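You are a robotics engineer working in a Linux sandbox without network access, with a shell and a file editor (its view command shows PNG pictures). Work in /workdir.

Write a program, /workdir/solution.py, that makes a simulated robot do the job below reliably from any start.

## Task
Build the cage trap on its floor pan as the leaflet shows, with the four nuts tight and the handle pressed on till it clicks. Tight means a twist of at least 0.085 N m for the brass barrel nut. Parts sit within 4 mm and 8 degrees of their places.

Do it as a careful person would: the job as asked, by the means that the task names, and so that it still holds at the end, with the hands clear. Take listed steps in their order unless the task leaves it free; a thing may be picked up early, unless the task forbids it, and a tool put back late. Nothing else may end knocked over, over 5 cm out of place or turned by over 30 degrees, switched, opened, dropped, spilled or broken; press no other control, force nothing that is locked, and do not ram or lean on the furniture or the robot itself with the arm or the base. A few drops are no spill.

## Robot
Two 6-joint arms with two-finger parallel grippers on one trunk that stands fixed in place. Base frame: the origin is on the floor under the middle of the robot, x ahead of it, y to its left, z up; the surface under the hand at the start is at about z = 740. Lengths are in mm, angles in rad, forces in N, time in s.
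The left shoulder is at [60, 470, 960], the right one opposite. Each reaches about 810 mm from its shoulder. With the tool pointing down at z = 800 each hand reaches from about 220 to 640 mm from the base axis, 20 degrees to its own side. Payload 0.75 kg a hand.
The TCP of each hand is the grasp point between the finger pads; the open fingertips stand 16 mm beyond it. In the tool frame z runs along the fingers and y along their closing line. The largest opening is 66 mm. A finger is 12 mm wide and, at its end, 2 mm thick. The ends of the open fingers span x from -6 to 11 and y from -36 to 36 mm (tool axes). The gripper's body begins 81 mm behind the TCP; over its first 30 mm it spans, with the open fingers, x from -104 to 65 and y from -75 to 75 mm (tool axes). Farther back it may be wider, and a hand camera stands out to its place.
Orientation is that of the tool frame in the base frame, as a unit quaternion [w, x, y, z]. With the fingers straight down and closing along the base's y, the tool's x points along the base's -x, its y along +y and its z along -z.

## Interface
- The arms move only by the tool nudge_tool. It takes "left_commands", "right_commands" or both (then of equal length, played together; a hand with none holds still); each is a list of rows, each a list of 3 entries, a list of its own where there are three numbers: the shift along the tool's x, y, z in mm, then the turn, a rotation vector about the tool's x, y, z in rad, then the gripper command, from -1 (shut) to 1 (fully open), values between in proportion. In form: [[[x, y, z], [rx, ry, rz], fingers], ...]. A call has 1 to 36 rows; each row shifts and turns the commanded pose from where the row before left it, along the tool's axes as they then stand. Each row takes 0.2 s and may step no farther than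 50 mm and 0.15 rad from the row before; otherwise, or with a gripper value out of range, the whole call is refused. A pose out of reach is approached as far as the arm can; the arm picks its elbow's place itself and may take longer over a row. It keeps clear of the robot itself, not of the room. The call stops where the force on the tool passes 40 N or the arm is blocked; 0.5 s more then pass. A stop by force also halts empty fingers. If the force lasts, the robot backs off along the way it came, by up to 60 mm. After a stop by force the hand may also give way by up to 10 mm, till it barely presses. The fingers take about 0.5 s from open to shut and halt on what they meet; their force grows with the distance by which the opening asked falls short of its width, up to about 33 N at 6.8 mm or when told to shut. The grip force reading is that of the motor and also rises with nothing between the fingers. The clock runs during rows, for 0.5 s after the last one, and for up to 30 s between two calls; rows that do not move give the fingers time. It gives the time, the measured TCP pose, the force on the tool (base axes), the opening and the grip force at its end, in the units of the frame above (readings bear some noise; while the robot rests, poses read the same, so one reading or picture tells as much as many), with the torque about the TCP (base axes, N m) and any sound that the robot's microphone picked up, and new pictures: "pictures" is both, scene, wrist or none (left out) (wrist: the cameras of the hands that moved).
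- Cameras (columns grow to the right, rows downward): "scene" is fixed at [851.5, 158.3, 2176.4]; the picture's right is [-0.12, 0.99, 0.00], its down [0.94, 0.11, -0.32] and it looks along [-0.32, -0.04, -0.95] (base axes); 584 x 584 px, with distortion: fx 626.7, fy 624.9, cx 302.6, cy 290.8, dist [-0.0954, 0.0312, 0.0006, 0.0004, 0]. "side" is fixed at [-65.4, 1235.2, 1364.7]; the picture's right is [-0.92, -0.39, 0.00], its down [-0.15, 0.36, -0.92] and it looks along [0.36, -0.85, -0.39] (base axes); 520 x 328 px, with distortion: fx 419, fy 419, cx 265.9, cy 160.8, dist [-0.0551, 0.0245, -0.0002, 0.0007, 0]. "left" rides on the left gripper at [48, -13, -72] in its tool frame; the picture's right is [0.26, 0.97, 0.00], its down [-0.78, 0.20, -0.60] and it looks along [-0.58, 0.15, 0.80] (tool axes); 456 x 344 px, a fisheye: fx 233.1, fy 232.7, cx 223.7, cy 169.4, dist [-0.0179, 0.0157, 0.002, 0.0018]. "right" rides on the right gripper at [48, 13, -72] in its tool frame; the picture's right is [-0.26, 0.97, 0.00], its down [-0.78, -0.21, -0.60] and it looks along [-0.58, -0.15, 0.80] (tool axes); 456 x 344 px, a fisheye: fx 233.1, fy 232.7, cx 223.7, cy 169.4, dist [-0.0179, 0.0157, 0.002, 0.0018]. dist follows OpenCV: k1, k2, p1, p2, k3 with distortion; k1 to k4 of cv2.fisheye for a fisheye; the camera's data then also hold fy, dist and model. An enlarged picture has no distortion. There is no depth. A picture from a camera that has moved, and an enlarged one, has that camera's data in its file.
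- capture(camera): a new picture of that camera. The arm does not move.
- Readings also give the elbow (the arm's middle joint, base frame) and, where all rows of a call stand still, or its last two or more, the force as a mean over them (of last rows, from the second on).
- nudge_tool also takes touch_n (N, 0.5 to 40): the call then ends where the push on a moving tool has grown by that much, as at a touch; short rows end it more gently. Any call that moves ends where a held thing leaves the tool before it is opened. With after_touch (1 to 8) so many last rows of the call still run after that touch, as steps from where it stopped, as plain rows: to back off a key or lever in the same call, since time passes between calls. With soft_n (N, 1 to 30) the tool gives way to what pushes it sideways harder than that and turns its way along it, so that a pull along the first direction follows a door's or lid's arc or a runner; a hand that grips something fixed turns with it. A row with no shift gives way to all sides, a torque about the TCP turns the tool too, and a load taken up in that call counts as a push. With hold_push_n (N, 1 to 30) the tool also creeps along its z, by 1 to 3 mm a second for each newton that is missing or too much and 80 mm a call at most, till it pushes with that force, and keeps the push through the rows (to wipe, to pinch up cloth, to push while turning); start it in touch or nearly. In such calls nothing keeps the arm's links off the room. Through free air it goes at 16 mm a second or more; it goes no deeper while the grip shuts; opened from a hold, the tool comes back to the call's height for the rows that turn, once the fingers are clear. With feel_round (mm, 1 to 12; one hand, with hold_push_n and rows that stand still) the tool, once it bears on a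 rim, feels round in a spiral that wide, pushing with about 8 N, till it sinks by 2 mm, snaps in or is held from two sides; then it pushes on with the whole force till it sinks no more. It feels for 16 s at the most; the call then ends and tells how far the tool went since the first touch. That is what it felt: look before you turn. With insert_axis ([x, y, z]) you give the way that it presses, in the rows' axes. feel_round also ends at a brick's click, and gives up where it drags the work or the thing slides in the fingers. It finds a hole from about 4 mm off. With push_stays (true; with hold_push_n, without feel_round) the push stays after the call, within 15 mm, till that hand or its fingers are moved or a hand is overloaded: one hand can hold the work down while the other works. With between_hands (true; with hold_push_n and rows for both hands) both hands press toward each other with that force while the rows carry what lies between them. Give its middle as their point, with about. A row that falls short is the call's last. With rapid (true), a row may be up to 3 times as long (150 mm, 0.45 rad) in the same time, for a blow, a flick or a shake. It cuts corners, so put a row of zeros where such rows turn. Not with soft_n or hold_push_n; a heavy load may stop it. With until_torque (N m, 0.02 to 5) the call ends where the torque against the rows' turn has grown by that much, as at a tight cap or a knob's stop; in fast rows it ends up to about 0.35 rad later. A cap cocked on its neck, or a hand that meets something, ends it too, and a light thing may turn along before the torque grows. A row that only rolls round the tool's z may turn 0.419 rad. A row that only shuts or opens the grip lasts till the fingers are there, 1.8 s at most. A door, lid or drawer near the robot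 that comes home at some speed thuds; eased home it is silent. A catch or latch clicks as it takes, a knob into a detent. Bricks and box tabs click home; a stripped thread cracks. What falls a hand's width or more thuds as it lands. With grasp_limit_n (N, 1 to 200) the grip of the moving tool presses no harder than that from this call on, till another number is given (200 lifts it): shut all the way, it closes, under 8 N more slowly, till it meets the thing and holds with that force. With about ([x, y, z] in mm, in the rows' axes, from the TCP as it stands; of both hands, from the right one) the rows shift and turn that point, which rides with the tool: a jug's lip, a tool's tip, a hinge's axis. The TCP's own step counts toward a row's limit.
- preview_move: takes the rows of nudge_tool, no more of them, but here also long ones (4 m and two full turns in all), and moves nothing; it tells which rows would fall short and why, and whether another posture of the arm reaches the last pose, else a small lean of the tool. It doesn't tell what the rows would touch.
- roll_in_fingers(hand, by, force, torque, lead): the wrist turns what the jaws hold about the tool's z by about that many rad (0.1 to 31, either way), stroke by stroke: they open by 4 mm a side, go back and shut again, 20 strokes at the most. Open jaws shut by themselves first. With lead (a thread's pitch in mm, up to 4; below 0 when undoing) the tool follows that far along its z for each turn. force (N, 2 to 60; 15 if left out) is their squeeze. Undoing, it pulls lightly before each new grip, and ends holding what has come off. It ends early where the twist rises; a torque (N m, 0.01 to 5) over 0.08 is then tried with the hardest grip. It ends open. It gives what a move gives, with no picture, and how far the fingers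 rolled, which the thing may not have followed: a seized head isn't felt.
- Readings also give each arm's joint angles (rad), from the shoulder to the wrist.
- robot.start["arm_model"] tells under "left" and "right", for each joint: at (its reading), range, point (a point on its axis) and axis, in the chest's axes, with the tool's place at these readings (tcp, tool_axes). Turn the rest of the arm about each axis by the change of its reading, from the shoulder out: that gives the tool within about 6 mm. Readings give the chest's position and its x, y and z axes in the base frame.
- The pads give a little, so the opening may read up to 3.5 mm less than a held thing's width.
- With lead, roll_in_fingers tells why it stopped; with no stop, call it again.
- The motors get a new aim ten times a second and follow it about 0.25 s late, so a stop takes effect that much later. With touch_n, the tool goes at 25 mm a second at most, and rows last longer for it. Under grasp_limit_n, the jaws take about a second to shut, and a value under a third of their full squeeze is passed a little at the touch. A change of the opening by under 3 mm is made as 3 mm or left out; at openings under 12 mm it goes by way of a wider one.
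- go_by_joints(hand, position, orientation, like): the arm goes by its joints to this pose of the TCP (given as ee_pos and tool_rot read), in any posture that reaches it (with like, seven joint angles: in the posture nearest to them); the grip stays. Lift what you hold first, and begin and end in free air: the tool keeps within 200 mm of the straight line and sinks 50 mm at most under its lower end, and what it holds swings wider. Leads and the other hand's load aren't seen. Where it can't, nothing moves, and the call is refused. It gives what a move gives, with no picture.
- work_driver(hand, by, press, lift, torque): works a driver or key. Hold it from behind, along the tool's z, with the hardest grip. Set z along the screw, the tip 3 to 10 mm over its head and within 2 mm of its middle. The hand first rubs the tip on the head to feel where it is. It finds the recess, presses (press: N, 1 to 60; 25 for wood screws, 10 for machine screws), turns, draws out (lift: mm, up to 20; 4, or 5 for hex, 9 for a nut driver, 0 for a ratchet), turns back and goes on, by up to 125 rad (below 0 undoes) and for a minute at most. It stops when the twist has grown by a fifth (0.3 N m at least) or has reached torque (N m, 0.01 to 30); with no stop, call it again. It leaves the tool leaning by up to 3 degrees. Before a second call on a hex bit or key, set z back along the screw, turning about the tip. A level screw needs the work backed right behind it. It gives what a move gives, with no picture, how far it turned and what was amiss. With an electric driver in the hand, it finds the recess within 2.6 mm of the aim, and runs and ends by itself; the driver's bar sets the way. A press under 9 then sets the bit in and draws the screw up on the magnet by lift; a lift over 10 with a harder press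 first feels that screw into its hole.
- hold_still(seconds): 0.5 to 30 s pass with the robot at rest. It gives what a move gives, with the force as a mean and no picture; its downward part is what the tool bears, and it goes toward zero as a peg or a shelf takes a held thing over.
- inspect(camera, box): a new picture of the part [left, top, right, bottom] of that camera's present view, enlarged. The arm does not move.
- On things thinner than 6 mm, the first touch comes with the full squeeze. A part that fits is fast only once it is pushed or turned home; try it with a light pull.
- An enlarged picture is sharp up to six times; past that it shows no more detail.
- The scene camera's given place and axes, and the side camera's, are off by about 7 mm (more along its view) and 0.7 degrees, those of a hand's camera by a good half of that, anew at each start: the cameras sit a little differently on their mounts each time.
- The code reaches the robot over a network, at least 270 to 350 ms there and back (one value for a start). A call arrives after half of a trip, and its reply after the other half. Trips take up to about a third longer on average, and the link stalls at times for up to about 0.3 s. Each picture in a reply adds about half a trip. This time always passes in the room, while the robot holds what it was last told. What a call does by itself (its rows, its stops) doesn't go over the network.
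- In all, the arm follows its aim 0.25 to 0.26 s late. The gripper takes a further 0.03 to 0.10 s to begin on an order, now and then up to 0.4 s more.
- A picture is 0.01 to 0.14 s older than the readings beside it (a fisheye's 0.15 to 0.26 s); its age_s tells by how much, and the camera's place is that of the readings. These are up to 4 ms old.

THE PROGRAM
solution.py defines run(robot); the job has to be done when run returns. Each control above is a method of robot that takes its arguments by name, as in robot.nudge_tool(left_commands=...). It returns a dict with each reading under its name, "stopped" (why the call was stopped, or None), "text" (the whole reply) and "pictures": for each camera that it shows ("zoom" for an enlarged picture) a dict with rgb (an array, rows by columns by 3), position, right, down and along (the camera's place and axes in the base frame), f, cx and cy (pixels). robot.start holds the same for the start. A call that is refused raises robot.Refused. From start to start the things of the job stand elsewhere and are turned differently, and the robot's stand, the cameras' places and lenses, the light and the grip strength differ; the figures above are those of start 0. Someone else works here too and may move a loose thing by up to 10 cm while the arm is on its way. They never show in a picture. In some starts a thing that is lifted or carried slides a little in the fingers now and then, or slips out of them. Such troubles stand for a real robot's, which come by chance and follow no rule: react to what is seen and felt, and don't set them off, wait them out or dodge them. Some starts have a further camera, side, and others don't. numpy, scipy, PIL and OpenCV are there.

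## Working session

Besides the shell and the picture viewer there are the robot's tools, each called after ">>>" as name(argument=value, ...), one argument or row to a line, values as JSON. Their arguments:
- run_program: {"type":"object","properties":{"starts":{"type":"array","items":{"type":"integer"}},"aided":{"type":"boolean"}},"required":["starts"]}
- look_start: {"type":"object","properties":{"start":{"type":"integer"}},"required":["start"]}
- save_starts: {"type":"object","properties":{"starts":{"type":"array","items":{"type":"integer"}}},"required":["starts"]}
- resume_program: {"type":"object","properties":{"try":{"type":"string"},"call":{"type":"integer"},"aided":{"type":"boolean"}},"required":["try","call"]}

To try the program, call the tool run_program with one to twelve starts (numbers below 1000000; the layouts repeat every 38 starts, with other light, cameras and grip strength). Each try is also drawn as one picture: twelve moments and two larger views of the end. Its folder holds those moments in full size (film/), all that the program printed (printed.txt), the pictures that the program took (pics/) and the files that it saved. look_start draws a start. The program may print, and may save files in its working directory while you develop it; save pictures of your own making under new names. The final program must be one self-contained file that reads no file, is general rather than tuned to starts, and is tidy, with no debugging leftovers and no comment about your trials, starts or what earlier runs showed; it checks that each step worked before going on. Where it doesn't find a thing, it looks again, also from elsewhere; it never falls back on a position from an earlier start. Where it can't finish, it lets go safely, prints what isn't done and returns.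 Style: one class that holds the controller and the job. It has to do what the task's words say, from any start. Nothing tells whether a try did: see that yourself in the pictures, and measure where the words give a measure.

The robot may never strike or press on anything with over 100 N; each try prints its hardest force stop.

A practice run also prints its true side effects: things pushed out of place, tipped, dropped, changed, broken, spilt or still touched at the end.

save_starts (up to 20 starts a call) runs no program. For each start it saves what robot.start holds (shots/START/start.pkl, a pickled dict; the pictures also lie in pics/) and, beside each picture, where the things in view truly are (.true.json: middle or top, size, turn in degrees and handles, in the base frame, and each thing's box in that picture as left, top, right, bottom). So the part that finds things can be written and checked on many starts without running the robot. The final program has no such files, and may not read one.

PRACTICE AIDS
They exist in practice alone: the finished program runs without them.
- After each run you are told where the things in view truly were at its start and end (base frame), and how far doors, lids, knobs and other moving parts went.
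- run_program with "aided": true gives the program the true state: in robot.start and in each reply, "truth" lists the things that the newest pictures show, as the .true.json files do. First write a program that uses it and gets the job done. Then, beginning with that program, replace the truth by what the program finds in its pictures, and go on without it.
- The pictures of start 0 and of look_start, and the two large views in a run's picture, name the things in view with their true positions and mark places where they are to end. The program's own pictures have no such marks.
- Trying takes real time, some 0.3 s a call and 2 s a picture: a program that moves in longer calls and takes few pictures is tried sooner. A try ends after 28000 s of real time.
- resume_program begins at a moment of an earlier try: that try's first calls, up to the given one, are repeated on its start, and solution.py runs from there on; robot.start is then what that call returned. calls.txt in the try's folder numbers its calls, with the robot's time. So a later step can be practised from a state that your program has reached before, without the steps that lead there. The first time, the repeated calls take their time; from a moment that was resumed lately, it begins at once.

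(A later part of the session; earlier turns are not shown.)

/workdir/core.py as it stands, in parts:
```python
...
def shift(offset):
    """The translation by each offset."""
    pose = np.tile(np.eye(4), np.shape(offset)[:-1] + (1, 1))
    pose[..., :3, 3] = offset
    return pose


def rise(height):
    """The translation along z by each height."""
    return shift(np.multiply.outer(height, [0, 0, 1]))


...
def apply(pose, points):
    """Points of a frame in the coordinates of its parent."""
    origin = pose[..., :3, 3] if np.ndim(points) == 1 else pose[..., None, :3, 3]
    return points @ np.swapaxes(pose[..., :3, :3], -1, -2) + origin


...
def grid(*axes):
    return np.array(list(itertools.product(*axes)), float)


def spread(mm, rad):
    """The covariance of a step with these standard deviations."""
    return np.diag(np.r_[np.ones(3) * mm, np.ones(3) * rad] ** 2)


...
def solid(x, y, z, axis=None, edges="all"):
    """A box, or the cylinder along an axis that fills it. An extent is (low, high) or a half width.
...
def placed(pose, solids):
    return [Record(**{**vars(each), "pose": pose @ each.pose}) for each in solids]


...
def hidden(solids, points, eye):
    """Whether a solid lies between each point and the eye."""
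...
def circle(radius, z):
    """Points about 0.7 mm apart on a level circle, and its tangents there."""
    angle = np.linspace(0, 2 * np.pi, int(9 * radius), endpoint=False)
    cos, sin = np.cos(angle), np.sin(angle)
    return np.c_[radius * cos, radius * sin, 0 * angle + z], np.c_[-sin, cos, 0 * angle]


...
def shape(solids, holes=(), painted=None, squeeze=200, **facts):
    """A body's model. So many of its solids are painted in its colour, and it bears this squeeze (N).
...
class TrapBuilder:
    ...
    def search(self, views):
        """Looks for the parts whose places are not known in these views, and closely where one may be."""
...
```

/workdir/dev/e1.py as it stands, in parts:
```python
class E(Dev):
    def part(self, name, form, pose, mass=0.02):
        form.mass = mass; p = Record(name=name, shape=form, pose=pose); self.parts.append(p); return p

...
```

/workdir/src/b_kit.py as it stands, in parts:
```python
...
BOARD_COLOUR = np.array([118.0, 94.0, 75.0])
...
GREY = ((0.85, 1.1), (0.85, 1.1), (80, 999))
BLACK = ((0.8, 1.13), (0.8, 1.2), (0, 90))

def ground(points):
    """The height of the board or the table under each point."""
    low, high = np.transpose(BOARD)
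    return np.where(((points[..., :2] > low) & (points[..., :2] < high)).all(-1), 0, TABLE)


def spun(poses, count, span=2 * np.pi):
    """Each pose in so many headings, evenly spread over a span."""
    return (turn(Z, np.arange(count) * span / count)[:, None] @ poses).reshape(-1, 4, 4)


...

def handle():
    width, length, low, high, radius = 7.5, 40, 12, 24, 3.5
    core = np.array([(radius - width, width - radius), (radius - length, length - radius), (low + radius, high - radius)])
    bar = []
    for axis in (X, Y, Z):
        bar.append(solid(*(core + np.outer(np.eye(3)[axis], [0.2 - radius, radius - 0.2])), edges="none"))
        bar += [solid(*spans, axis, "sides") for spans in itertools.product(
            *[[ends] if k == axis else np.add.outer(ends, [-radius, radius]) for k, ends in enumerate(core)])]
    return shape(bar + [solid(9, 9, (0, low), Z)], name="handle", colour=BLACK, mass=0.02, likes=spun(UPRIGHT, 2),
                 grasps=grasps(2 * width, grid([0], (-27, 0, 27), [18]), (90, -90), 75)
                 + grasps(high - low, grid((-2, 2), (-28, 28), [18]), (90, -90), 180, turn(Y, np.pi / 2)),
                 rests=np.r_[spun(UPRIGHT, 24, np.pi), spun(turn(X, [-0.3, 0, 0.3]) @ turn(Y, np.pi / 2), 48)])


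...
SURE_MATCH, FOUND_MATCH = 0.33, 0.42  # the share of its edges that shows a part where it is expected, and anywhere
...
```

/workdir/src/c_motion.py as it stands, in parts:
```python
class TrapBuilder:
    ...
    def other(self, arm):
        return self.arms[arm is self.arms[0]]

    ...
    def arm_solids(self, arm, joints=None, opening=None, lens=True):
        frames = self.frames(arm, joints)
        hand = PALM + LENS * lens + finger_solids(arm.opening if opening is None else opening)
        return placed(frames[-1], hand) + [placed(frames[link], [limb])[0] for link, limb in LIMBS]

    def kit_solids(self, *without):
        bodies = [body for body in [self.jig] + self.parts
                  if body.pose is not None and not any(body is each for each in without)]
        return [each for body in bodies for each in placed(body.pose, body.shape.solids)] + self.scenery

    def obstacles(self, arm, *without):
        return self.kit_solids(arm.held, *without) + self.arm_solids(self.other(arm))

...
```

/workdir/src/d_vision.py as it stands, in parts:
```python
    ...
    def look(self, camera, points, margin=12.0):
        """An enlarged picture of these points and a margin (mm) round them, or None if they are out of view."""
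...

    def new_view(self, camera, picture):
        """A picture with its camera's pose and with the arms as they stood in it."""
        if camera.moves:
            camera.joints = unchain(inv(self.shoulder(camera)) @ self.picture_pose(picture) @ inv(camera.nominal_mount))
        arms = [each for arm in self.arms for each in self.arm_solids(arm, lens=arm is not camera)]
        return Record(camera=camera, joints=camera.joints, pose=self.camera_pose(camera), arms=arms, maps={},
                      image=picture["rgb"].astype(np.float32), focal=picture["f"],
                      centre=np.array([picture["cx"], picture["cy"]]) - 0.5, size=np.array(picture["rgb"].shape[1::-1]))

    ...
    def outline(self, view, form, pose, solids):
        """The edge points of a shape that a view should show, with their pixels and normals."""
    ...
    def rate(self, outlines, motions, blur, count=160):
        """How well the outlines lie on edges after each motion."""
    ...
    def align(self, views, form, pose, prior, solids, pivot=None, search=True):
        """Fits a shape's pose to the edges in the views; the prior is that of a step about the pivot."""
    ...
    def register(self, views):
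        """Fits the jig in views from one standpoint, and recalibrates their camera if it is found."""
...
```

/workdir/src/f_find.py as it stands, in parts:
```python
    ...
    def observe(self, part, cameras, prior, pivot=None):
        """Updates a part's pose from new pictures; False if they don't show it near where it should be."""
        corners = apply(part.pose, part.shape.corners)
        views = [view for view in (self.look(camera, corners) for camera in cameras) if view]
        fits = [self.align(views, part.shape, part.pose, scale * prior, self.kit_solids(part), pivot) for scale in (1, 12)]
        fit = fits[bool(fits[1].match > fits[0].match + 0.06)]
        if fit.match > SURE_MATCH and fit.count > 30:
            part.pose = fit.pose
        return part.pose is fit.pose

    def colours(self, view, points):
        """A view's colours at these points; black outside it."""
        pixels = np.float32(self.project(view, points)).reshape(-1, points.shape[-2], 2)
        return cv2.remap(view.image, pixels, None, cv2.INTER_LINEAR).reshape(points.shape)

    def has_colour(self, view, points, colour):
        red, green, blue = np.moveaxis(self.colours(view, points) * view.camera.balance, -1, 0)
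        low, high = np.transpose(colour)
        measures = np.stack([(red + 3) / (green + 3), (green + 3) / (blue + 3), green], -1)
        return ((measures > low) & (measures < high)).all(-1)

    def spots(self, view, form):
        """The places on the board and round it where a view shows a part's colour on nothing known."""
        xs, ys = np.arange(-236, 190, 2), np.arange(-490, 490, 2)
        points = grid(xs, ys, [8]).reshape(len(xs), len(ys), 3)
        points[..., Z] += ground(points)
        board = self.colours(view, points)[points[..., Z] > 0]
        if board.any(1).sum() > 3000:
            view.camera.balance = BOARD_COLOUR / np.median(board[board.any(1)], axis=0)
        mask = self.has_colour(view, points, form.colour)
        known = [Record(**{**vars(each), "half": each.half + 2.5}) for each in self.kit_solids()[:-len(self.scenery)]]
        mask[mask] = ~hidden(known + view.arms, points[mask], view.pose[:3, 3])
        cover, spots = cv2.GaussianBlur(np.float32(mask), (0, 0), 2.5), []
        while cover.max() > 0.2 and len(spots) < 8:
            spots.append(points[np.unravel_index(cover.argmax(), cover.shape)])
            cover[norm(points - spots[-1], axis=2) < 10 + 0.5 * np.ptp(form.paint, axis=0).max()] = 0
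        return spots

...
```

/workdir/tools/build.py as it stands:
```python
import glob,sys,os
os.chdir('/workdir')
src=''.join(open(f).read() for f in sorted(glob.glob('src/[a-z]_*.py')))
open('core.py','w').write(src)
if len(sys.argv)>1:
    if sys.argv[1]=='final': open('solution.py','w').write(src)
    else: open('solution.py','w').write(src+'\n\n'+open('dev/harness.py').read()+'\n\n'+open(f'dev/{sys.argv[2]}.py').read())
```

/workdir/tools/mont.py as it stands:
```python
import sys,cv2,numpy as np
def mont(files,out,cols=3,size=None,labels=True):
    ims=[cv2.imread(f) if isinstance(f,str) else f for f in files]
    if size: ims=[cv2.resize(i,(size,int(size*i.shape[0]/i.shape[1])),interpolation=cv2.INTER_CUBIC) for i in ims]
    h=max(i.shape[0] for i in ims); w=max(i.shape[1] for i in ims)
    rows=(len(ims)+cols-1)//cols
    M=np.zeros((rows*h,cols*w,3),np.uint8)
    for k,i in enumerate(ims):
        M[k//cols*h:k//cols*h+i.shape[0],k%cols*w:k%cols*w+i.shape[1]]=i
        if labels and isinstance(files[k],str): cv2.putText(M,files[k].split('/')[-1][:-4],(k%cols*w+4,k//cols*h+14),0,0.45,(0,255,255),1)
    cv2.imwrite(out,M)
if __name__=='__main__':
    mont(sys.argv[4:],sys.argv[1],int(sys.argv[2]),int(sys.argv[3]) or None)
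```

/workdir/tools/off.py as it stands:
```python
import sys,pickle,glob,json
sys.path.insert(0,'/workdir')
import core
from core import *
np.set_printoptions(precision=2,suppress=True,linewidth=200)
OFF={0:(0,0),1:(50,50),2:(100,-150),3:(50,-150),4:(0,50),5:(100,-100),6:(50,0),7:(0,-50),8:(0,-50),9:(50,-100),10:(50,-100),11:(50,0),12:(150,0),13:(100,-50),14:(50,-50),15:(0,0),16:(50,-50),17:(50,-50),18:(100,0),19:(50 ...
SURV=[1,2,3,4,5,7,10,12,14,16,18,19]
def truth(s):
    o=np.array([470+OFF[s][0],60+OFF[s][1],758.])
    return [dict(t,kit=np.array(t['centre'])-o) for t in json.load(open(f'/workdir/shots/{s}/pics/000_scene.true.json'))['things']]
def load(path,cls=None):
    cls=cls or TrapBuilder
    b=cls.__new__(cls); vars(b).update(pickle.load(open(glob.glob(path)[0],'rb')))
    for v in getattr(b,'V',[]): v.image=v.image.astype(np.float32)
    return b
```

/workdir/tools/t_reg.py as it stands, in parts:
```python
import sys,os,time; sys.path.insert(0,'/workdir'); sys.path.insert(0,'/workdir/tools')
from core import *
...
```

>>> run_program(
  starts=[1,10,19,7,2,4,14,16],
)

```text
start 1: the program ran to its end; ended at 125 s after 78 calls; force stops 0; side effects: none; picture: runs/014_start1/film.png
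truly, at the start (base frame, mm): yellow treadle middle [375.0, 232.0, 778.0], turned -90.0 degrees; orange bait cup middle [300.0, 121.0, 760.0], turned -56.0 degrees; grooved corner post middle [438.0, -93.0, 810.0], turned -90.0 degrees; grooved corner post middle [438.0, -155.0, 810.0], turned -90.0 degrees; grooved corner post middle [438.0, -217.0, 810.0], turned -90.0 degrees; grooved corner post middle [438.0, -279.0, 810.0], turned -90.0 degrees; long green side panel middle [605.0, 410.0, 808.0], turned -90.0 degrees; long green side panel middle [540.0, 410.0, 808.0], turned -90.0 degrees; green end panel middle [415.0, 495.0, 808.0], turned 0.0 degrees; low grey bait guard middle [415.0, 425.0, 789.0], turned 0.0 degrees; red drop shutter middle [415.0, 352.0, 825.0], turned 0.0 degrees; trap roof middle [565.0, -190.0, 786.0], turned -90.0 degrees; blue trigger lever middle [638.0, 128.0, 766.0], turned -26.0 degrees; brass barrel nut middle [313.0, -39.0, 748.0], turned 142.0 degrees; brass barrel nut middle [371.0, -194.0, 766.0], turned 165.0 degrees; brass barrel nut middle [475.0, -158.0, 766.0], turned 40.0 degrees
truly, at the end (base frame, mm): yellow treadle middle [375.0, 232.0, 778.0], turned -90.0 degrees; orange bait cup middle [300.0, 121.0, 760.0], turned -56.0 degrees; grooved corner post middle [438.0, -93.0, 810.0], turned -90.0 degrees; grooved corner post middle [438.0, -155.0, 810.0], turned -90.0 degrees; grooved corner post middle [438.0, -217.0, 810.0], turned -90.0 degrees; grooved corner post middle [438.0, -279.0, 810.0], turned -90.0 degrees; long green side panel middle [605.0, 410.0, 808.0], turned -90.0 degrees; long green side panel middle [543.0, 410.0, 808.0], turned -90.0 degrees; green end panel middle [415.0, 495.0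, 808.0], turned 0.0 degrees; low grey bait guard middle [415.0, 425.0, 789.0], turned 0.0 degrees; red drop shutter middle [415.0, 352.0, 825.0], turned 0.0 degrees; trap roof middle [565.0, -190.0, 786.0], turned -90.0 degrees; blue trigger lever middle [638.0, 128.0, 766.0], turned -26.0 degrees; brass barrel nut middle [313.0, -39.0, 748.0], turned 142.0 degrees; brass barrel nut middle [371.0, -194.0, 766.0], turned 165.0 degrees; brass barrel nut middle [357.0, -316.0, 766.0], turned 98.0 degrees

start 10: the program ran to its end; ended at 140 s after 85 calls; force stops 0; side effects: none; picture: runs/014_start10/film.png
truly, at the start (base frame, mm): yellow treadle middle [375.0, 82.0, 778.0], turned -90.0 degrees; orange bait cup middle [398.0, -22.0, 771.0], turned 59.0 degrees; grooved corner post middle [438.0, -243.0, 810.0], turned -90.0 degrees; grooved corner post middle [438.0, -305.0, 810.0], turned -90.0 degrees; grooved corner post middle [438.0, -367.0, 810.0], turned -90.0 degrees; grooved corner post middle [438.0, -429.0, 810.0], turned -90.0 degrees; long green side panel middle [605.0, 260.0, 808.0], turned -90.0 degrees; long green side panel middle [540.0, 260.0, 808.0], turned -90.0 degrees; green end panel middle [415.0, 345.0, 808.0], turned 0.0 degrees; low grey bait guard middle [415.0, 275.0, 789.0], turned 0.0 degrees; red drop shutter middle [415.0, 202.0, 825.0], turned 0.0 degrees; trap roof middle [565.0, -340.0, 786.0], turned -90.0 degrees; blue trigger lever middle [293.0, -91.0, 745.0], turned -87.0 degrees; brass barrel nut middle [371.0, -177.0, 766.0], turned 126.0 degrees; brass barrel nut middle [405.0, -367.0, 766.0], turned -72.0 degrees; brass barrel nut middle [473.0, -463.0, 766.0], turned 80.0 degrees
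truly, at the end (base frame, mm): yellow treadle middle [375.0, 82.0, 778.0], turned -90.0 degrees; orange bait cup middle [398.0, -22.0, 771.0], turned 59.0 degrees; grooved corner post middle [438.0, -243.0, 810.0], turned -90.0 degrees; grooved corner post middle [438.0, -305.0, 810.0], turned -90.0 degrees; grooved corner post middle [438.0, -367.0, 810.0], turned -90.0 degrees; grooved corner post middle [438.0, -429.0, 810.0], turned -90.0 degrees; long green side panel middle [605.0, 260.0, 808.0], turned -90.0 degrees; long green side panel middle [540.0, 260.0, 808.0], turned -90.0 degrees; green end panel middle [415.0, 345.0, 808.0], turned 0.0 degrees; low grey bait guard middle [415.0, 275.0, 789.0], turned 0.0 degrees; red drop shutter middle [415.0, 202.0, 825.0], turned 0.0 degrees; trap roof middle [565.0, -340.0, 786.0], turned -90.0 degrees; blue trigger lever middle [293.0, -91.0, 745.0], turned -87.0 degrees; brass barrel nut middle [371.0, -177.0, 766.0], turned 126.0 degrees; brass barrel nut middle [405.0, -367.0, 766.0], turned -72.0 degrees; brass barrel nut middle [473.0, -463.0, 766.0], turned 80.0 degrees

start 19: the program ran to its end; ended at 132 s after 85 calls; force stops 0; side effects: none; picture: runs/014_start19/film.png
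truly, at the start (base frame, mm): yellow treadle middle [375.0, 33.0, 778.0], turned -90.0 degrees; orange bait cup middle [374.0, -305.0, 771.0], turned 166.0 degrees; grooved corner post middle [438.0, -293.0, 810.0], turned -90.0 degrees; grooved corner post middle [438.0, -355.0, 810.0], turned -90.0 degrees; grooved corner post middle [438.0, -417.0, 810.0], turned -90.0 degrees; grooved corner post middle [438.0, -479.0, 810.0], turned -90.0 degrees; long green side panel middle [605.0, 210.0, 808.0], turned -90.0 degrees; long green side panel middle [540.0, 210.0, 808.0], turned -90.0 degrees; green end panel middle [415.0, 295.0, 808.0], turned 0.0 degrees; low grey bait guard middle [415.0, 225.0, 789.0], turned 0.0 degrees; red drop shutter middle [415.0, 152.0, 825.0], turned 0.0 degrees; trap roof middle [565.0, -390.0, 786.0], turned -90.0 degrees; blue trigger lever middle [307.0, -58.0, 748.0], turned 82.0 degrees; brass barrel nut middle [310.0, -413.0, 746.0], turned 104.0 degrees; brass barrel nut middle [395.0, -384.0, 766.0], turned -172.0 degrees; brass barrel nut middle [479.0, -351.0, 766.0], turned -61.0 degrees
truly, at the end (base frame, mm): yellow treadle middle [375.0, 33.0, 778.0], turned -90.0 degrees; orange bait cup middle [374.0, -305.0, 771.0], turned 166.0 degrees; grooved corner post middle [438.0, -293.0, 810.0], turned -90.0 degrees; grooved corner post middle [438.0, -355.0, 810.0], turned -90.0 degrees; grooved corner post middle [438.0, -417.0, 810.0], turned -90.0 degrees; grooved corner post middle [438.0, -479.0, 810.0], turned -90.0 degrees; long green side panel middle [605.0, 210.0, 808.0], turned -90.0 degrees; long green side panel middle [540.0, 210.0, 808.0], turned -90.0 degrees; green end panel middle [415.0,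 295.0, 808.0], turned 0.0 degrees; low grey bait guard middle [415.0, 225.0, 789.0], turned 0.0 degrees; red drop shutter middle [415.0, 152.0, 825.0], turned 0.0 degrees; trap roof middle [565.0, -390.0, 786.0], turned -90.0 degrees; blue trigger lever middle [307.0, -58.0, 748.0], turned 82.0 degrees; brass barrel nut middle [310.0, -413.0, 746.0], turned 104.0 degrees; brass barrel nut middle [395.0, -384.0, 766.0], turned -172.0 degrees; brass barrel nut middle [479.0, -351.0, 766.0], turned -61.0 degrees

start 7: the program ran to its end; ended at 143 s after 85 calls; force stops 0; side effects: none; picture: runs/014_start7/film.png
truly, at the start (base frame, mm): yellow treadle middle [325.0, 132.0, 778.0], turned -90.0 degrees; orange bait cup middle [404.0, -150.0, 771.0], turned 176.0 degrees; grooved corner post middle [388.0, -193.0, 810.0], turned -90.0 degrees; grooved corner post middle [388.0, -255.0, 810.0], turned -90.0 degrees; grooved corner post middle [388.0, -317.0, 810.0], turned -90.0 degrees; grooved corner post middle [388.0, -379.0, 810.0], turned -90.0 degrees; long green side panel middle [555.0, 310.0, 808.0], turned -90.0 degrees; long green side panel middle [490.0, 310.0, 808.0], turned -90.0 degrees; green end panel middle [365.0, 395.0, 808.0], turned 0.0 degrees; low grey bait guard middle [365.0, 325.0, 789.0], turned 0.0 degrees; red drop shutter middle [365.0, 252.0, 825.0], turned 0.0 degrees; trap roof middle [515.0, -290.0, 786.0], turned -90.0 degrees; blue trigger lever middle [288.0, -39.0, 766.0], turned 66.0 degrees; brass barrel nut middle [397.0, -427.0, 766.0], turned -166.0 degrees; brass barrel nut middle [421.0, -329.0, 766.0], turned 170.0 degrees; brass barrel nut middle [349.0, -258.0, 766.0], turned 59.0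 degrees
truly, at the end (base frame, mm): yellow treadle middle [325.0, 132.0, 778.0], turned -90.0 degrees; orange bait cup middle [404.0, -150.0, 771.0], turned 175.0 degrees; grooved corner post middle [388.0, -193.0, 810.0], turned -90.0 degrees; grooved corner post middle [388.0, -255.0, 810.0], turned -90.0 degrees; grooved corner post middle [388.0, -317.0, 810.0], turned -90.0 degrees; grooved corner post middle [388.0, -379.0, 810.0], turned -90.0 degrees; long green side panel middle [555.0, 310.0, 808.0], turned -90.0 degrees; long green side panel middle [490.0, 310.0, 808.0], turned -90.0 degrees; green end panel middle [365.0, 395.0, 808.0], turned 0.0 degrees; low grey bait guard middle [365.0, 325.0, 789.0], turned 0.0 degrees; red drop shutter middle [365.0, 252.0, 825.0], turned 0.0 degrees; trap roof middle [515.0, -290.0, 786.0], turned -90.0 degrees; blue trigger lever middle [288.0, -39.0, 766.0], turned 66.0 degrees; brass barrel nut middle [397.0, -427.0, 766.0], turned -166.0 degrees; brass barrel nut middle [421.0, -329.0, 766.0], turned 170.0 degrees; brass barrel nut middle [349.0, -258.0, 766.0], turned 59.0 degrees

start 2: the program ran to its end; ended at 125 s after 78 calls; force stops 0; side effects: none; picture: runs/014_start2/film.png
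truly, at the start (base frame, mm): yellow treadle middle [425.0, 32.0, 778.0], turned -90.0 degrees; orange bait cup middle [444.0, -166.0, 771.0], turned 119.0 degrees; grooved corner post middle [488.0, -293.0, 810.0], turned -90.0 degrees; grooved corner post middle [488.0, -355.0, 810.0], turned -90.0 degrees; grooved corner post middle [488.0, -417.0, 810.0], turned -90.0 degrees; grooved corner post middle [488.0, -479.0, 810.0], turned -90.0 degrees; long green side panel middle [655.0, 210.0, 808.0], turned -90.0 degrees; long green side panel middle [590.0, 210.0, 808.0], turned -90.0 degrees; green end panel middle [465.0, 295.0, 808.0], turned 0.0 degrees; low grey bait guard middle [465.0, 225.0, 789.0], turned 0.0 degrees; red drop shutter middle [465.0, 152.0, 825.0], turned 0.0 degrees; trap roof middle [615.0, -390.0, 786.0], turned -90.0 degrees; blue trigger lever middle [387.0, -305.0, 766.0], turned -157.0 degrees; brass barrel nut middle [377.0, -216.0, 766.0], turned -17.0 degrees; brass barrel nut middle [444.0, -396.0, 766.0], turned 103.0 degrees; brass barrel nut middle [408.0, -501.0, 766.0], turned 108.0 degrees
truly, at the end (base frame, mm): yellow treadle middle [425.0, 32.0, 778.0], turned -90.0 degrees; orange bait cup middle [444.0, -166.0, 771.0], turned 119.0 degrees; grooved corner post middle [488.0, -293.0, 810.0], turned -90.0 degrees; grooved corner post middle [488.0, -355.0, 810.0], turned -90.0 degrees; grooved corner post middle [488.0, -417.0, 810.0], turned -90.0 degrees; grooved corner post middle [488.0, -479.0, 810.0], turned -90.0 degrees; long green side panel middle [655.0, 210.0, 808.0], turned -90.0 degrees; long green side panel middle [590.0, 210.0, 808.0], turned -90.0 degrees; green end panel middle [465.0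, 295.0, 808.0], turned 0.0 degrees; low grey bait guard middle [465.0, 225.0, 789.0], turned 0.0 degrees; red drop shutter middle [465.0, 152.0, 825.0], turned 0.0 degrees; trap roof middle [615.0, -390.0, 786.0], turned -90.0 degrees; blue trigger lever middle [387.0, -305.0, 766.0], turned -157.0 degrees; brass barrel nut middle [377.0, -216.0, 766.0], turned -17.0 degrees; brass barrel nut middle [444.0, -396.0, 766.0], turned 103.0 degrees; brass barrel nut middle [408.0, -501.0, 766.0], turned 108.0 degrees

start 4: the program ran to its end; ended at 136 s after 85 calls; force stops 0; side effects: none; picture: runs/014_start4/film.png
truly, at the start (base frame, mm): yellow treadle middle [325.0, 233.0, 778.0], turned -90.0 degrees; orange bait cup middle [291.0, 151.0, 771.0], turned 16.0 degrees; grooved corner post middle [388.0, -93.0, 810.0], turned -90.0 degrees; grooved corner post middle [388.0, -155.0, 810.0], turned -90.0 degrees; grooved corner post middle [388.0, -217.0, 810.0], turned -90.0 degrees; grooved corner post middle [388.0, -279.0, 810.0], turned -90.0 degrees; long green side panel middle [555.0, 410.0, 808.0], turned -90.0 degrees; long green side panel middle [490.0, 410.0, 808.0], turned -90.0 degrees; green end panel middle [365.0, 495.0, 808.0], turned 0.0 degrees; low grey bait guard middle [365.0, 425.0, 789.0], turned 0.0 degrees; red drop shutter middle [365.0, 352.0, 825.0], turned 0.0 degrees; trap roof middle [515.0, -190.0, 786.0], turned -90.0 degrees; blue trigger lever middle [251.0, -33.0, 745.0], turned 88.0 degrees; brass barrel nut middle [263.0, 44.0, 748.0], turned -144.0 degrees; brass barrel nut middle [320.0, -176.0, 766.0], turned 159.0 degrees; brass barrel nut middle [400.0, -317.0, 766.0], turned 7.0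 degrees
truly, at the end (base frame, mm): yellow treadle middle [325.0, 233.0, 778.0], turned -90.0 degrees; orange bait cup middle [291.0, 151.0, 771.0], turned 16.0 degrees; grooved corner post middle [388.0, -93.0, 810.0], turned -90.0 degrees; grooved corner post middle [388.0, -155.0, 810.0], turned -90.0 degrees; grooved corner post middle [388.0, -217.0, 810.0], turned -90.0 degrees; grooved corner post middle [388.0, -279.0, 810.0], turned -90.0 degrees; long green side panel middle [555.0, 410.0, 808.0], turned -90.0 degrees; long green side panel middle [490.0, 410.0, 808.0], turned -90.0 degrees; green end panel middle [365.0, 495.0, 808.0], turned 0.0 degrees; low grey bait guard middle [365.0, 425.0, 789.0], turned 0.0 degrees; red drop shutter middle [365.0, 352.0, 825.0], turned 0.0 degrees; trap roof middle [515.0, -190.0, 786.0], turned -90.0 degrees; blue trigger lever middle [251.0, -33.0, 745.0], turned 88.0 degrees; brass barrel nut middle [263.0, 44.0, 748.0], turned -144.0 degrees; brass barrel nut middle [320.0, -176.0, 766.0], turned 159.0 degrees; brass barrel nut middle [400.0, -317.0, 766.0], turned 7.0 degrees

start 14: the program ran to its end; ended at 120 s after 78 calls; force stops 0; side effects: none; picture: runs/014_start14/film.png
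truly, at the start (base frame, mm): yellow treadle middle [375.0, 132.0, 778.0], turned -90.0 degrees; orange bait cup middle [357.0, -171.0, 771.0], turned 93.0 degrees; grooved corner post middle [438.0, -193.0, 810.0], turned -90.0 degrees; grooved corner post middle [438.0, -255.0, 810.0], turned -90.0 degrees; grooved corner post middle [438.0, -317.0, 810.0], turned -90.0 degrees; grooved corner post middle [438.0, -379.0, 810.0], turned -90.0 degrees; long green side panel middle [605.0, 310.0, 808.0], turned -90.0 degrees; long green side panel middle [540.0, 310.0, 808.0], turned -90.0 degrees; green end panel middle [415.0, 395.0, 808.0], turned 0.0 degrees; low grey bait guard middle [415.0, 325.0, 789.0], turned 0.0 degrees; red drop shutter middle [415.0, 252.0, 825.0], turned 0.0 degrees; trap roof middle [565.0, -290.0, 786.0], turned -90.0 degrees; blue trigger lever middle [627.0, 106.0, 766.0], turned 131.0 degrees; brass barrel nut middle [553.0, -142.0, 766.0], turned -62.0 degrees; brass barrel nut middle [396.0, -325.0, 766.0], turned 105.0 degrees; brass barrel nut middle [354.0, -395.0, 766.0], turned -168.0 degrees
truly, at the end (base frame, mm): yellow treadle middle [375.0, 132.0, 778.0], turned -90.0 degrees; orange bait cup middle [357.0, -171.0, 771.0], turned 93.0 degrees; grooved corner post middle [438.0, -193.0, 810.0], turned -90.0 degrees; grooved corner post middle [438.0, -255.0, 810.0], turned -90.0 degrees; grooved corner post middle [438.0, -317.0, 810.0], turned -90.0 degrees; grooved corner post middle [438.0, -379.0, 810.0], turned -90.0 degrees; long green side panel middle [605.0, 310.0, 808.0], turned -90.0 degrees; long green side panel middle [540.0, 310.0, 808.0], turned -90.0 degrees; green end panel middle [415.0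, 395.0, 808.0], turned 0.0 degrees; low grey bait guard middle [415.0, 325.0, 789.0], turned 0.0 degrees; red drop shutter middle [415.0, 252.0, 825.0], turned 0.0 degrees; trap roof middle [565.0, -290.0, 786.0], turned -90.0 degrees; blue trigger lever middle [627.0, 106.0, 766.0], turned 131.0 degrees; brass barrel nut middle [553.0, -142.0, 766.0], turned -62.0 degrees; brass barrel nut middle [396.0, -325.0, 766.0], turned 105.0 degrees; brass barrel nut middle [354.0, -395.0, 766.0], turned -168.0 degrees

start 16: the program ran to its end; ended at 117 s after 78 calls; force stops 0; side effects: none; picture: runs/014_start16/film.png
truly, at the start (base frame, mm): yellow treadle middle [375.0, 133.0, 778.0], turned -90.0 degrees; orange bait cup middle [334.0, -90.0, 771.0], turned 96.0 degrees; grooved corner post middle [438.0, -193.0, 810.0], turned -90.0 degrees; grooved corner post middle [438.0, -255.0, 810.0], turned -90.0 degrees; grooved corner post middle [438.0, -317.0, 810.0], turned -90.0 degrees; grooved corner post middle [438.0, -379.0, 810.0], turned -90.0 degrees; long green side panel middle [605.0, 310.0, 808.0], turned -90.0 degrees; long green side panel middle [540.0, 310.0, 808.0], turned -90.0 degrees; green end panel middle [415.0, 395.0, 808.0], turned 0.0 degrees; low grey bait guard middle [415.0, 325.0, 789.0], turned 0.0 degrees; red drop shutter middle [415.0, 252.0, 825.0], turned 0.0 degrees; trap roof middle [565.0, -290.0, 786.0], turned -90.0 degrees; blue trigger lever middle [640.0, 175.0, 766.0], turned 11.0 degrees; brass barrel nut middle [474.0, -181.0, 766.0], turned -105.0 degrees; brass barrel nut middle [377.0, -347.0, 766.0], turned -13.0 degrees; brass barrel nut middle [480.0, -257.0, 766.0], turned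 -150.0 degrees
truly, at the end (base frame, mm): yellow treadle middle [375.0, 133.0, 778.0], turned -90.0 degrees; orange bait cup middle [334.0, -90.0, 771.0], turned 96.0 degrees; grooved corner post middle [438.0, -193.0, 810.0], turned -90.0 degrees; grooved corner post middle [438.0, -255.0, 810.0], turned -90.0 degrees; grooved corner post middle [438.0, -317.0, 810.0], turned -90.0 degrees; grooved corner post middle [438.0, -379.0, 810.0], turned -90.0 degrees; long green side panel middle [605.0, 310.0, 808.0], turned -90.0 degrees; long green side panel middle [540.0, 310.0, 808.0], turned -90.0 degrees; green end panel middle [415.0, 395.0, 808.0], turned 0.0 degrees; low grey bait guard middle [415.0, 325.0, 789.0], turned 0.0 degrees; red drop shutter middle [415.0, 252.0, 825.0], turned 0.0 degrees; trap roof middle [565.0, -290.0, 786.0], turned -90.0 degrees; blue trigger lever middle [640.0, 175.0, 766.0], turned 11.0 degrees; brass barrel nut middle [474.0, -181.0, 766.0], turned -105.0 degrees; brass barrel nut middle [377.0, -347.0, 766.0], turned -13.0 degrees; brass barrel nut middle [480.0, -257.0, 766.0], turned -150.0 degrees
```

```bash
cd /workdir
cat > /tmp/t.py <<'E'
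__import__('sys').path.insert(0,'/workdir/tools')
from off import *
from mont import mont
ims=[]
for s in (1,10,19,7,14):
    b=load(f'runs/014_start{s}/state/*survey.pkl')
    for k,(n,p,v) in enumerate(b.N):
        im=np.ascontiguousarray(v.image[:,:,::-1]); cv2.putText(im,f'{s}/{k}',(3,18),0,.7,(0,255,255)); ims.append(im)
mont(ims,'v/a.png',6,300)
E
OMP_NUM_THREADS=1 python3 /tmp/t.py
```

```text
(no output)
```

View /workdir/v/a.png

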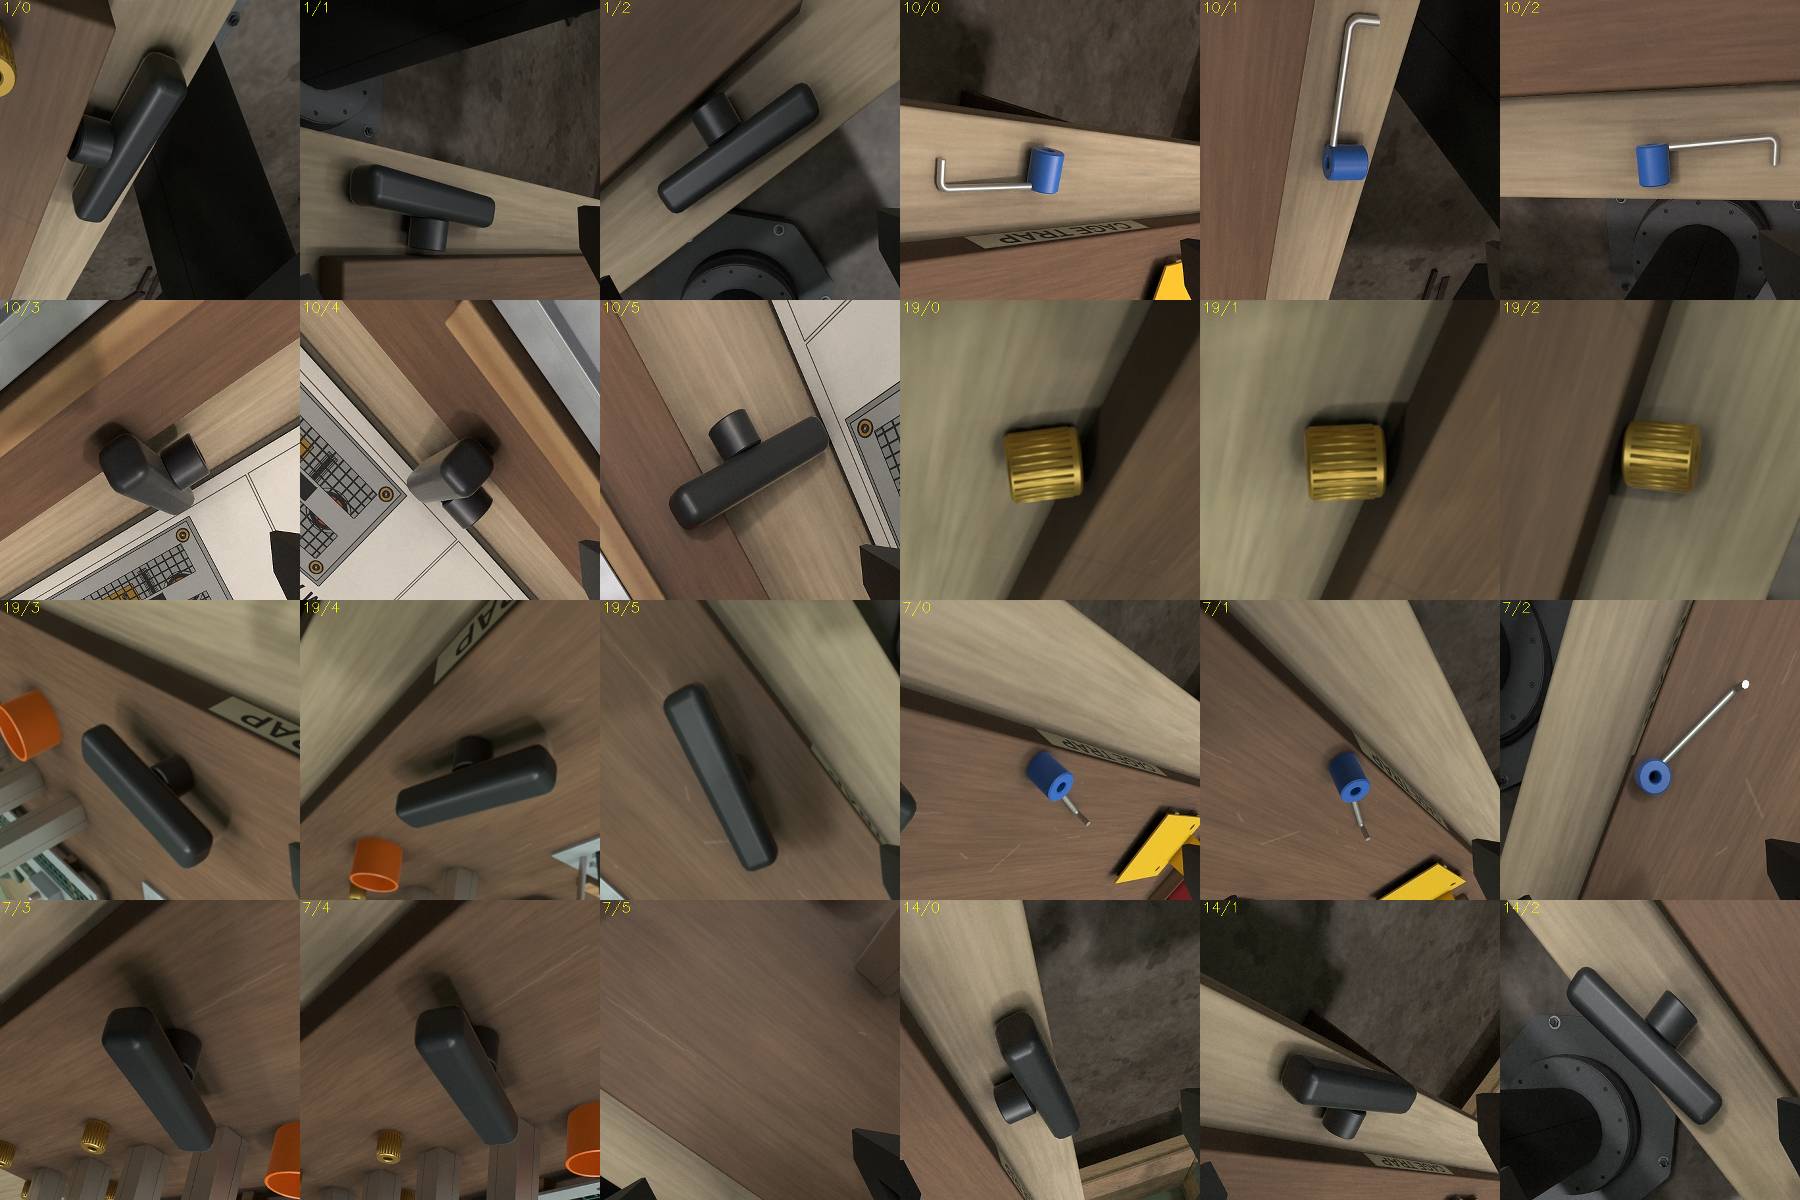

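```bash
cd /workdir && python3 - <<'E'
p='src/f_find.py'; s=open(p).read()
s=s[:s.index("    def spots(")]+'''    def spots(self, views, form):
        """The places on the board and round it where the views agree on a part's colour."""
        xs, ys = np.arange(-240, 190, 2), np.arange(-490, 490, 2)
        points = grid(xs, ys, [0]).reshape(len(xs), len(ys), 3)
        points[..., Z] = ground(points) + min(form.middle[Z], 13)
        for view in views:
            board = self.colours(view, points)[points[..., Z] > 0]
            if board.any(1).sum() > 3000:
                view.camera.balance = BOARD_COLOUR / np.median(board[board.any(1)], axis=0)
        masks = np.array([self.has_colour(view, points, form.colour) for view in views])
        cells = masks.any(0)
        known = [Record(**{**vars(each), "half": each.half + 1.5}) for each in self.kit_solids()]
        seen = np.array([self.colours(view, points).any(2)[cells]
                         & ~hidden(known + view.arms, points[cells], view.pose[:3, 3]) for view in views])
        cover, spots = np.zeros(cells.shape), []
        cover[cells] = (masks[:, cells] & seen).sum(0) / (seen.sum(0) + 0.5)
        cover = cv2.GaussianBlur(cover, (0, 0), 2)
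        while cover.max() > 0.25 and len(spots) < 8:
            spots.append(points[np.unravel_index(cover.argmax(), cover.shape)])
            cover[norm(points - spots[-1], axis=2) < 12 + 0.5 * np.ptp(form.paint, axis=0).max()] = 0
        return spots

    def coloured_share(self, views, form, poses):
        """How much of a part has its colour in the views, for each pose."""
        shares = [self.has_colour(view, apply(poses, form.paint[::2]), form.colour).mean(-1) for view in views]
        return np.sort(shares, axis=0)[-2:].mean(0)

    def recognise(self, views, form, spot):
        """The best fit of a part that rests somehow near a spot."""
        reach, solids, guesses = 9 + 0.35 * np.ptp(form.paint, axis=0).max(), self.kit_solids(), []
        offsets = grid(*[np.linspace(-reach, reach, 27)] * 2, [0])
        for rest in form.rests:
            pose = shift(spot - apply(rest, form.paint.mean(0))) @ rest
            points = apply(pose, form.skin)
            points = points[np.argsort(points[:, Z])[:len(points) // 2:1 + len(points) // 60]] + offsets[:, None]
            motions = shift(offsets) @ rise((ground(points) - points[..., Z]).max(1))
            motions = motions[np.argsort(-self.coloured_share(views, form, motions @ pose))[:120]]
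            scores = self.rate([self.outline(view, form, pose, []) for view in views], motions, 2, 80)
            guesses.append((scores.max(), motions[scores.argmax()] @ pose))
        fits = [self.align(views, form, pose, self.resting_prior(pose), solids)
                for _, pose in sorted(guesses, key=lambda guess: -guess[0])[:2 + len(guesses) // 25]]
        for fit in fits:
            fit.match *= min(1, self.coloured_share(views, form, fit.pose) / 0.5, fit.count / 40)
        return max(fits, key=lambda fit: fit.match * fit.count ** 0.3 * (1.06 if is_upright(fit.pose) else 1))

    @staticmethod
    def resting_prior(pose):
        return spread([2, 2, 0.4], [0.005, 0.005, 0.06]) if is_upright(pose) else spread(2, 0.09)

    def survey(self, cameras):
        """Looks over the board for the parts whose places are not known, and closely where one may be."""
        tiles, views = [grid((-250, 190), (y - 170, y + 170), (0, 30)) for y in (-320, 0, 320)], []
        for camera in cameras:
            own = [view for view in (self.look(camera, tile) for tile in tiles) if view]
            views += own if own and self.register(own) else []
        for form in {part.shape.name: part.shape for part in self.parts if part.pose is None}.values():
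            for spot in self.spots(views, form):
                missing = [part for part in self.parts if part.shape is form and part.pose is None]
                close = self.pictures(cameras, spot[None], 12 + np.ptp(form.corners, axis=0).max()) if missing else []
                if close and (fit := self.recognise(close, form, spot)).match > FOUND_MATCH:
                    missing[0].pose = fit.pose
'''
s=s.replace('''        corners = apply(part.pose, part.shape.corners)
        views = [view for view in (self.look(camera, corners) for camera in cameras) if view]
''','''        views = self.pictures(cameras, apply(part.pose, part.shape.corners))
''')
open(p,'w').write(s)
p='src/d_vision.py'; s=open(p).read()
s=s.replace('''    def new_view(''','''    def pictures(self, cameras, points, margin=12.0):
        return [view for view in (self.look(camera, points, margin) for camera in cameras) if view]

    def new_view(''')
open(p,'w').write(s)
p='src/c_motion.py'; s=open(p).read()
s=s.replace("placed(body.pose, body.shape.solids)] + self.scenery","placed(body.pose, body.shape.solids)]")
s=s.replace("return self.kit_solids(arm.held, *without) + self.arm_solids(self.other(arm))","return self.kit_solids(arm.held, *without) + self.scenery + self.arm_solids(self.other(arm))")
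open(p,'w').write(s)
p='src/b_kit.py'; s=open(p).read()
s=s.replace('''def spun(''','''def is_upright(pose):
    return abs(pose[Z, Z]) > 0.998


def spun(''')
s=s.replace("def handle():\n    width, length, low, high, radius = 7.5, 40, 12, 24, 3.5\n","def handle(width=8, length=40, low=14, high=26, radius=3.5, rs=8):\n").replace("solid(9, 9, (0, low), Z)","solid(rs, rs, (0, low), Z)")
s=s.replace("BLACK = ((0.8, 1.13), (0.8, 1.2), (0, 90))","BLACK = ((0.75, 1.13), (0.8, 1.2), (2, 125))")
open(p,'w').write(s)
E
python3 tools/build.py
cat > /tmp/t.py <<'E'
__import__('sys').path.insert(0,'/workdir/tools')
from off import *
from mont import mont
D=[]; H=handle()
for s in (1,10,19,7,14,2,4,16):
    b=load(f'runs/014_start{s}/state/*survey.pkl'); V=[v for n,p,v in b.N if n=='handle']; p=[p for n,p,v in b.N if n=='handle'][0]
    b.spots(b.V,H); b.V=b.C=b.N=None
    if s==7: V=V[:2]
    for v in V: v.image=v.image.astype(np.float32)
    f=b.recognise(V,H,apply(p,H.paint.mean(0))); print(s,round(f.match,2),f.pose[:3,3],f.pose[2,:3]); D.append([b,V,f.pose])
    for v in V: v.maps={}
def score(x,keep=False):
    H=handle(*x); m=[]
    for d in D:
        f=d[0].align(d[1],H,d[2],spread(1,.02),d[0].kit_solids(),search=False); m.append(f.match)
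        if keep: d[2]=f.pose
    return np.mean(m)
x=np.array([8,40,14,26,3.5,8.]); best=score(x,True)
for st in (.6,.6,.3,.15):
    for k in range(6):
        for sg in (1,-1):
            y=x.copy(); y[k]+=sg*st; m=score(y)
            if m>best+.002: x=y; best=score(y,True); break
    print(x,best)
H=handle(*x); ims=[]
for b,V,p in D:
    print(p[:3,3],p[2,:3])
    v=V[-1]; im=np.ascontiguousarray(v.image[:,:,::-1].astype(np.uint8))
    for u,w in b.outline(v,H,p,[]).pixels: cv2.circle(im,(int(u*16),int(w*16)),10,(0,255,0),-1,cv2.LINE_AA,4)
    ims.append(im)
import glob
ims+=[cv2.imread(f) for f in sorted(glob.glob('runs/014_start7/film/*'))[-5:-3]]
mont(ims,'v/a.png',5,360)
E
OMP_NUM_THREADS=1 python3 /tmp/t.py; ls runs/014_start7/film
```

```text
1 0.49 [-207.11 -387.85  -10.78] [-1.    0.    0.06]
10 0.28 [157.86   7.99 -18.83] [-0.  0.  1.]
19 0.39 [-168.17  -80.41    0.57] [0. 0. 1.]
7 0.46 [-152.69 -168.36   -0.09] [0.01 0.01 1.  ]
14 0.52 [-214.45 -109.45   -8.28] [-1.   -0.   -0.01]
2 0.49 [-202.19 -300.89   -7.4 ] [-1.    0.01 -0.04]
4 0.36 [-191.11 -346.52   -0.82] [-0. -0.  1.]
16 0.42 [ 172.67 -111.82   -7.74] [-1.    0.   -0.07]
[ 8.6 40.6 14.  26.   4.1  8.6] 0.4797727967972189
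[ 8.6 40.  14.  26.   4.1  8.6] 0.48748028477451844
[ 8.6 40.  14.  26.   4.1  8.6] 0.48748028477451844
[ 8.6 40.  14.  26.   4.1  8.6] 0.48748028477451844
[-207.1  -388.39  -10.56] [-1.    0.    0.05]
[160.34   8.05 -20.31] [ 0.01 -0.    1.  ]
[-169.23  -78.65    1.44] [ 0.04 -0.01  1.  ]
[-152.88 -168.94   -0.33] [0.   0.01 1.  ]
[-214.52 -108.77   -9.  ] [-1.    0.01 -0.  ]
[-202.25 -301.12   -8.34] [-1.   -0.01 -0.03]
[-190.53 -348.96    4.64] [-0.03  0.01  1.  ]
[ 172.8  -111.82   -6.66] [-0.99  0.   -0.14]
00_0s.png
01_12s.png
02_25s.png
03_40s.png
04_50s.png
05_64s.png
06_75s.png
07_91s.png
08_101s.png
09_112s.png
10_127s.png
11_143s.png
```

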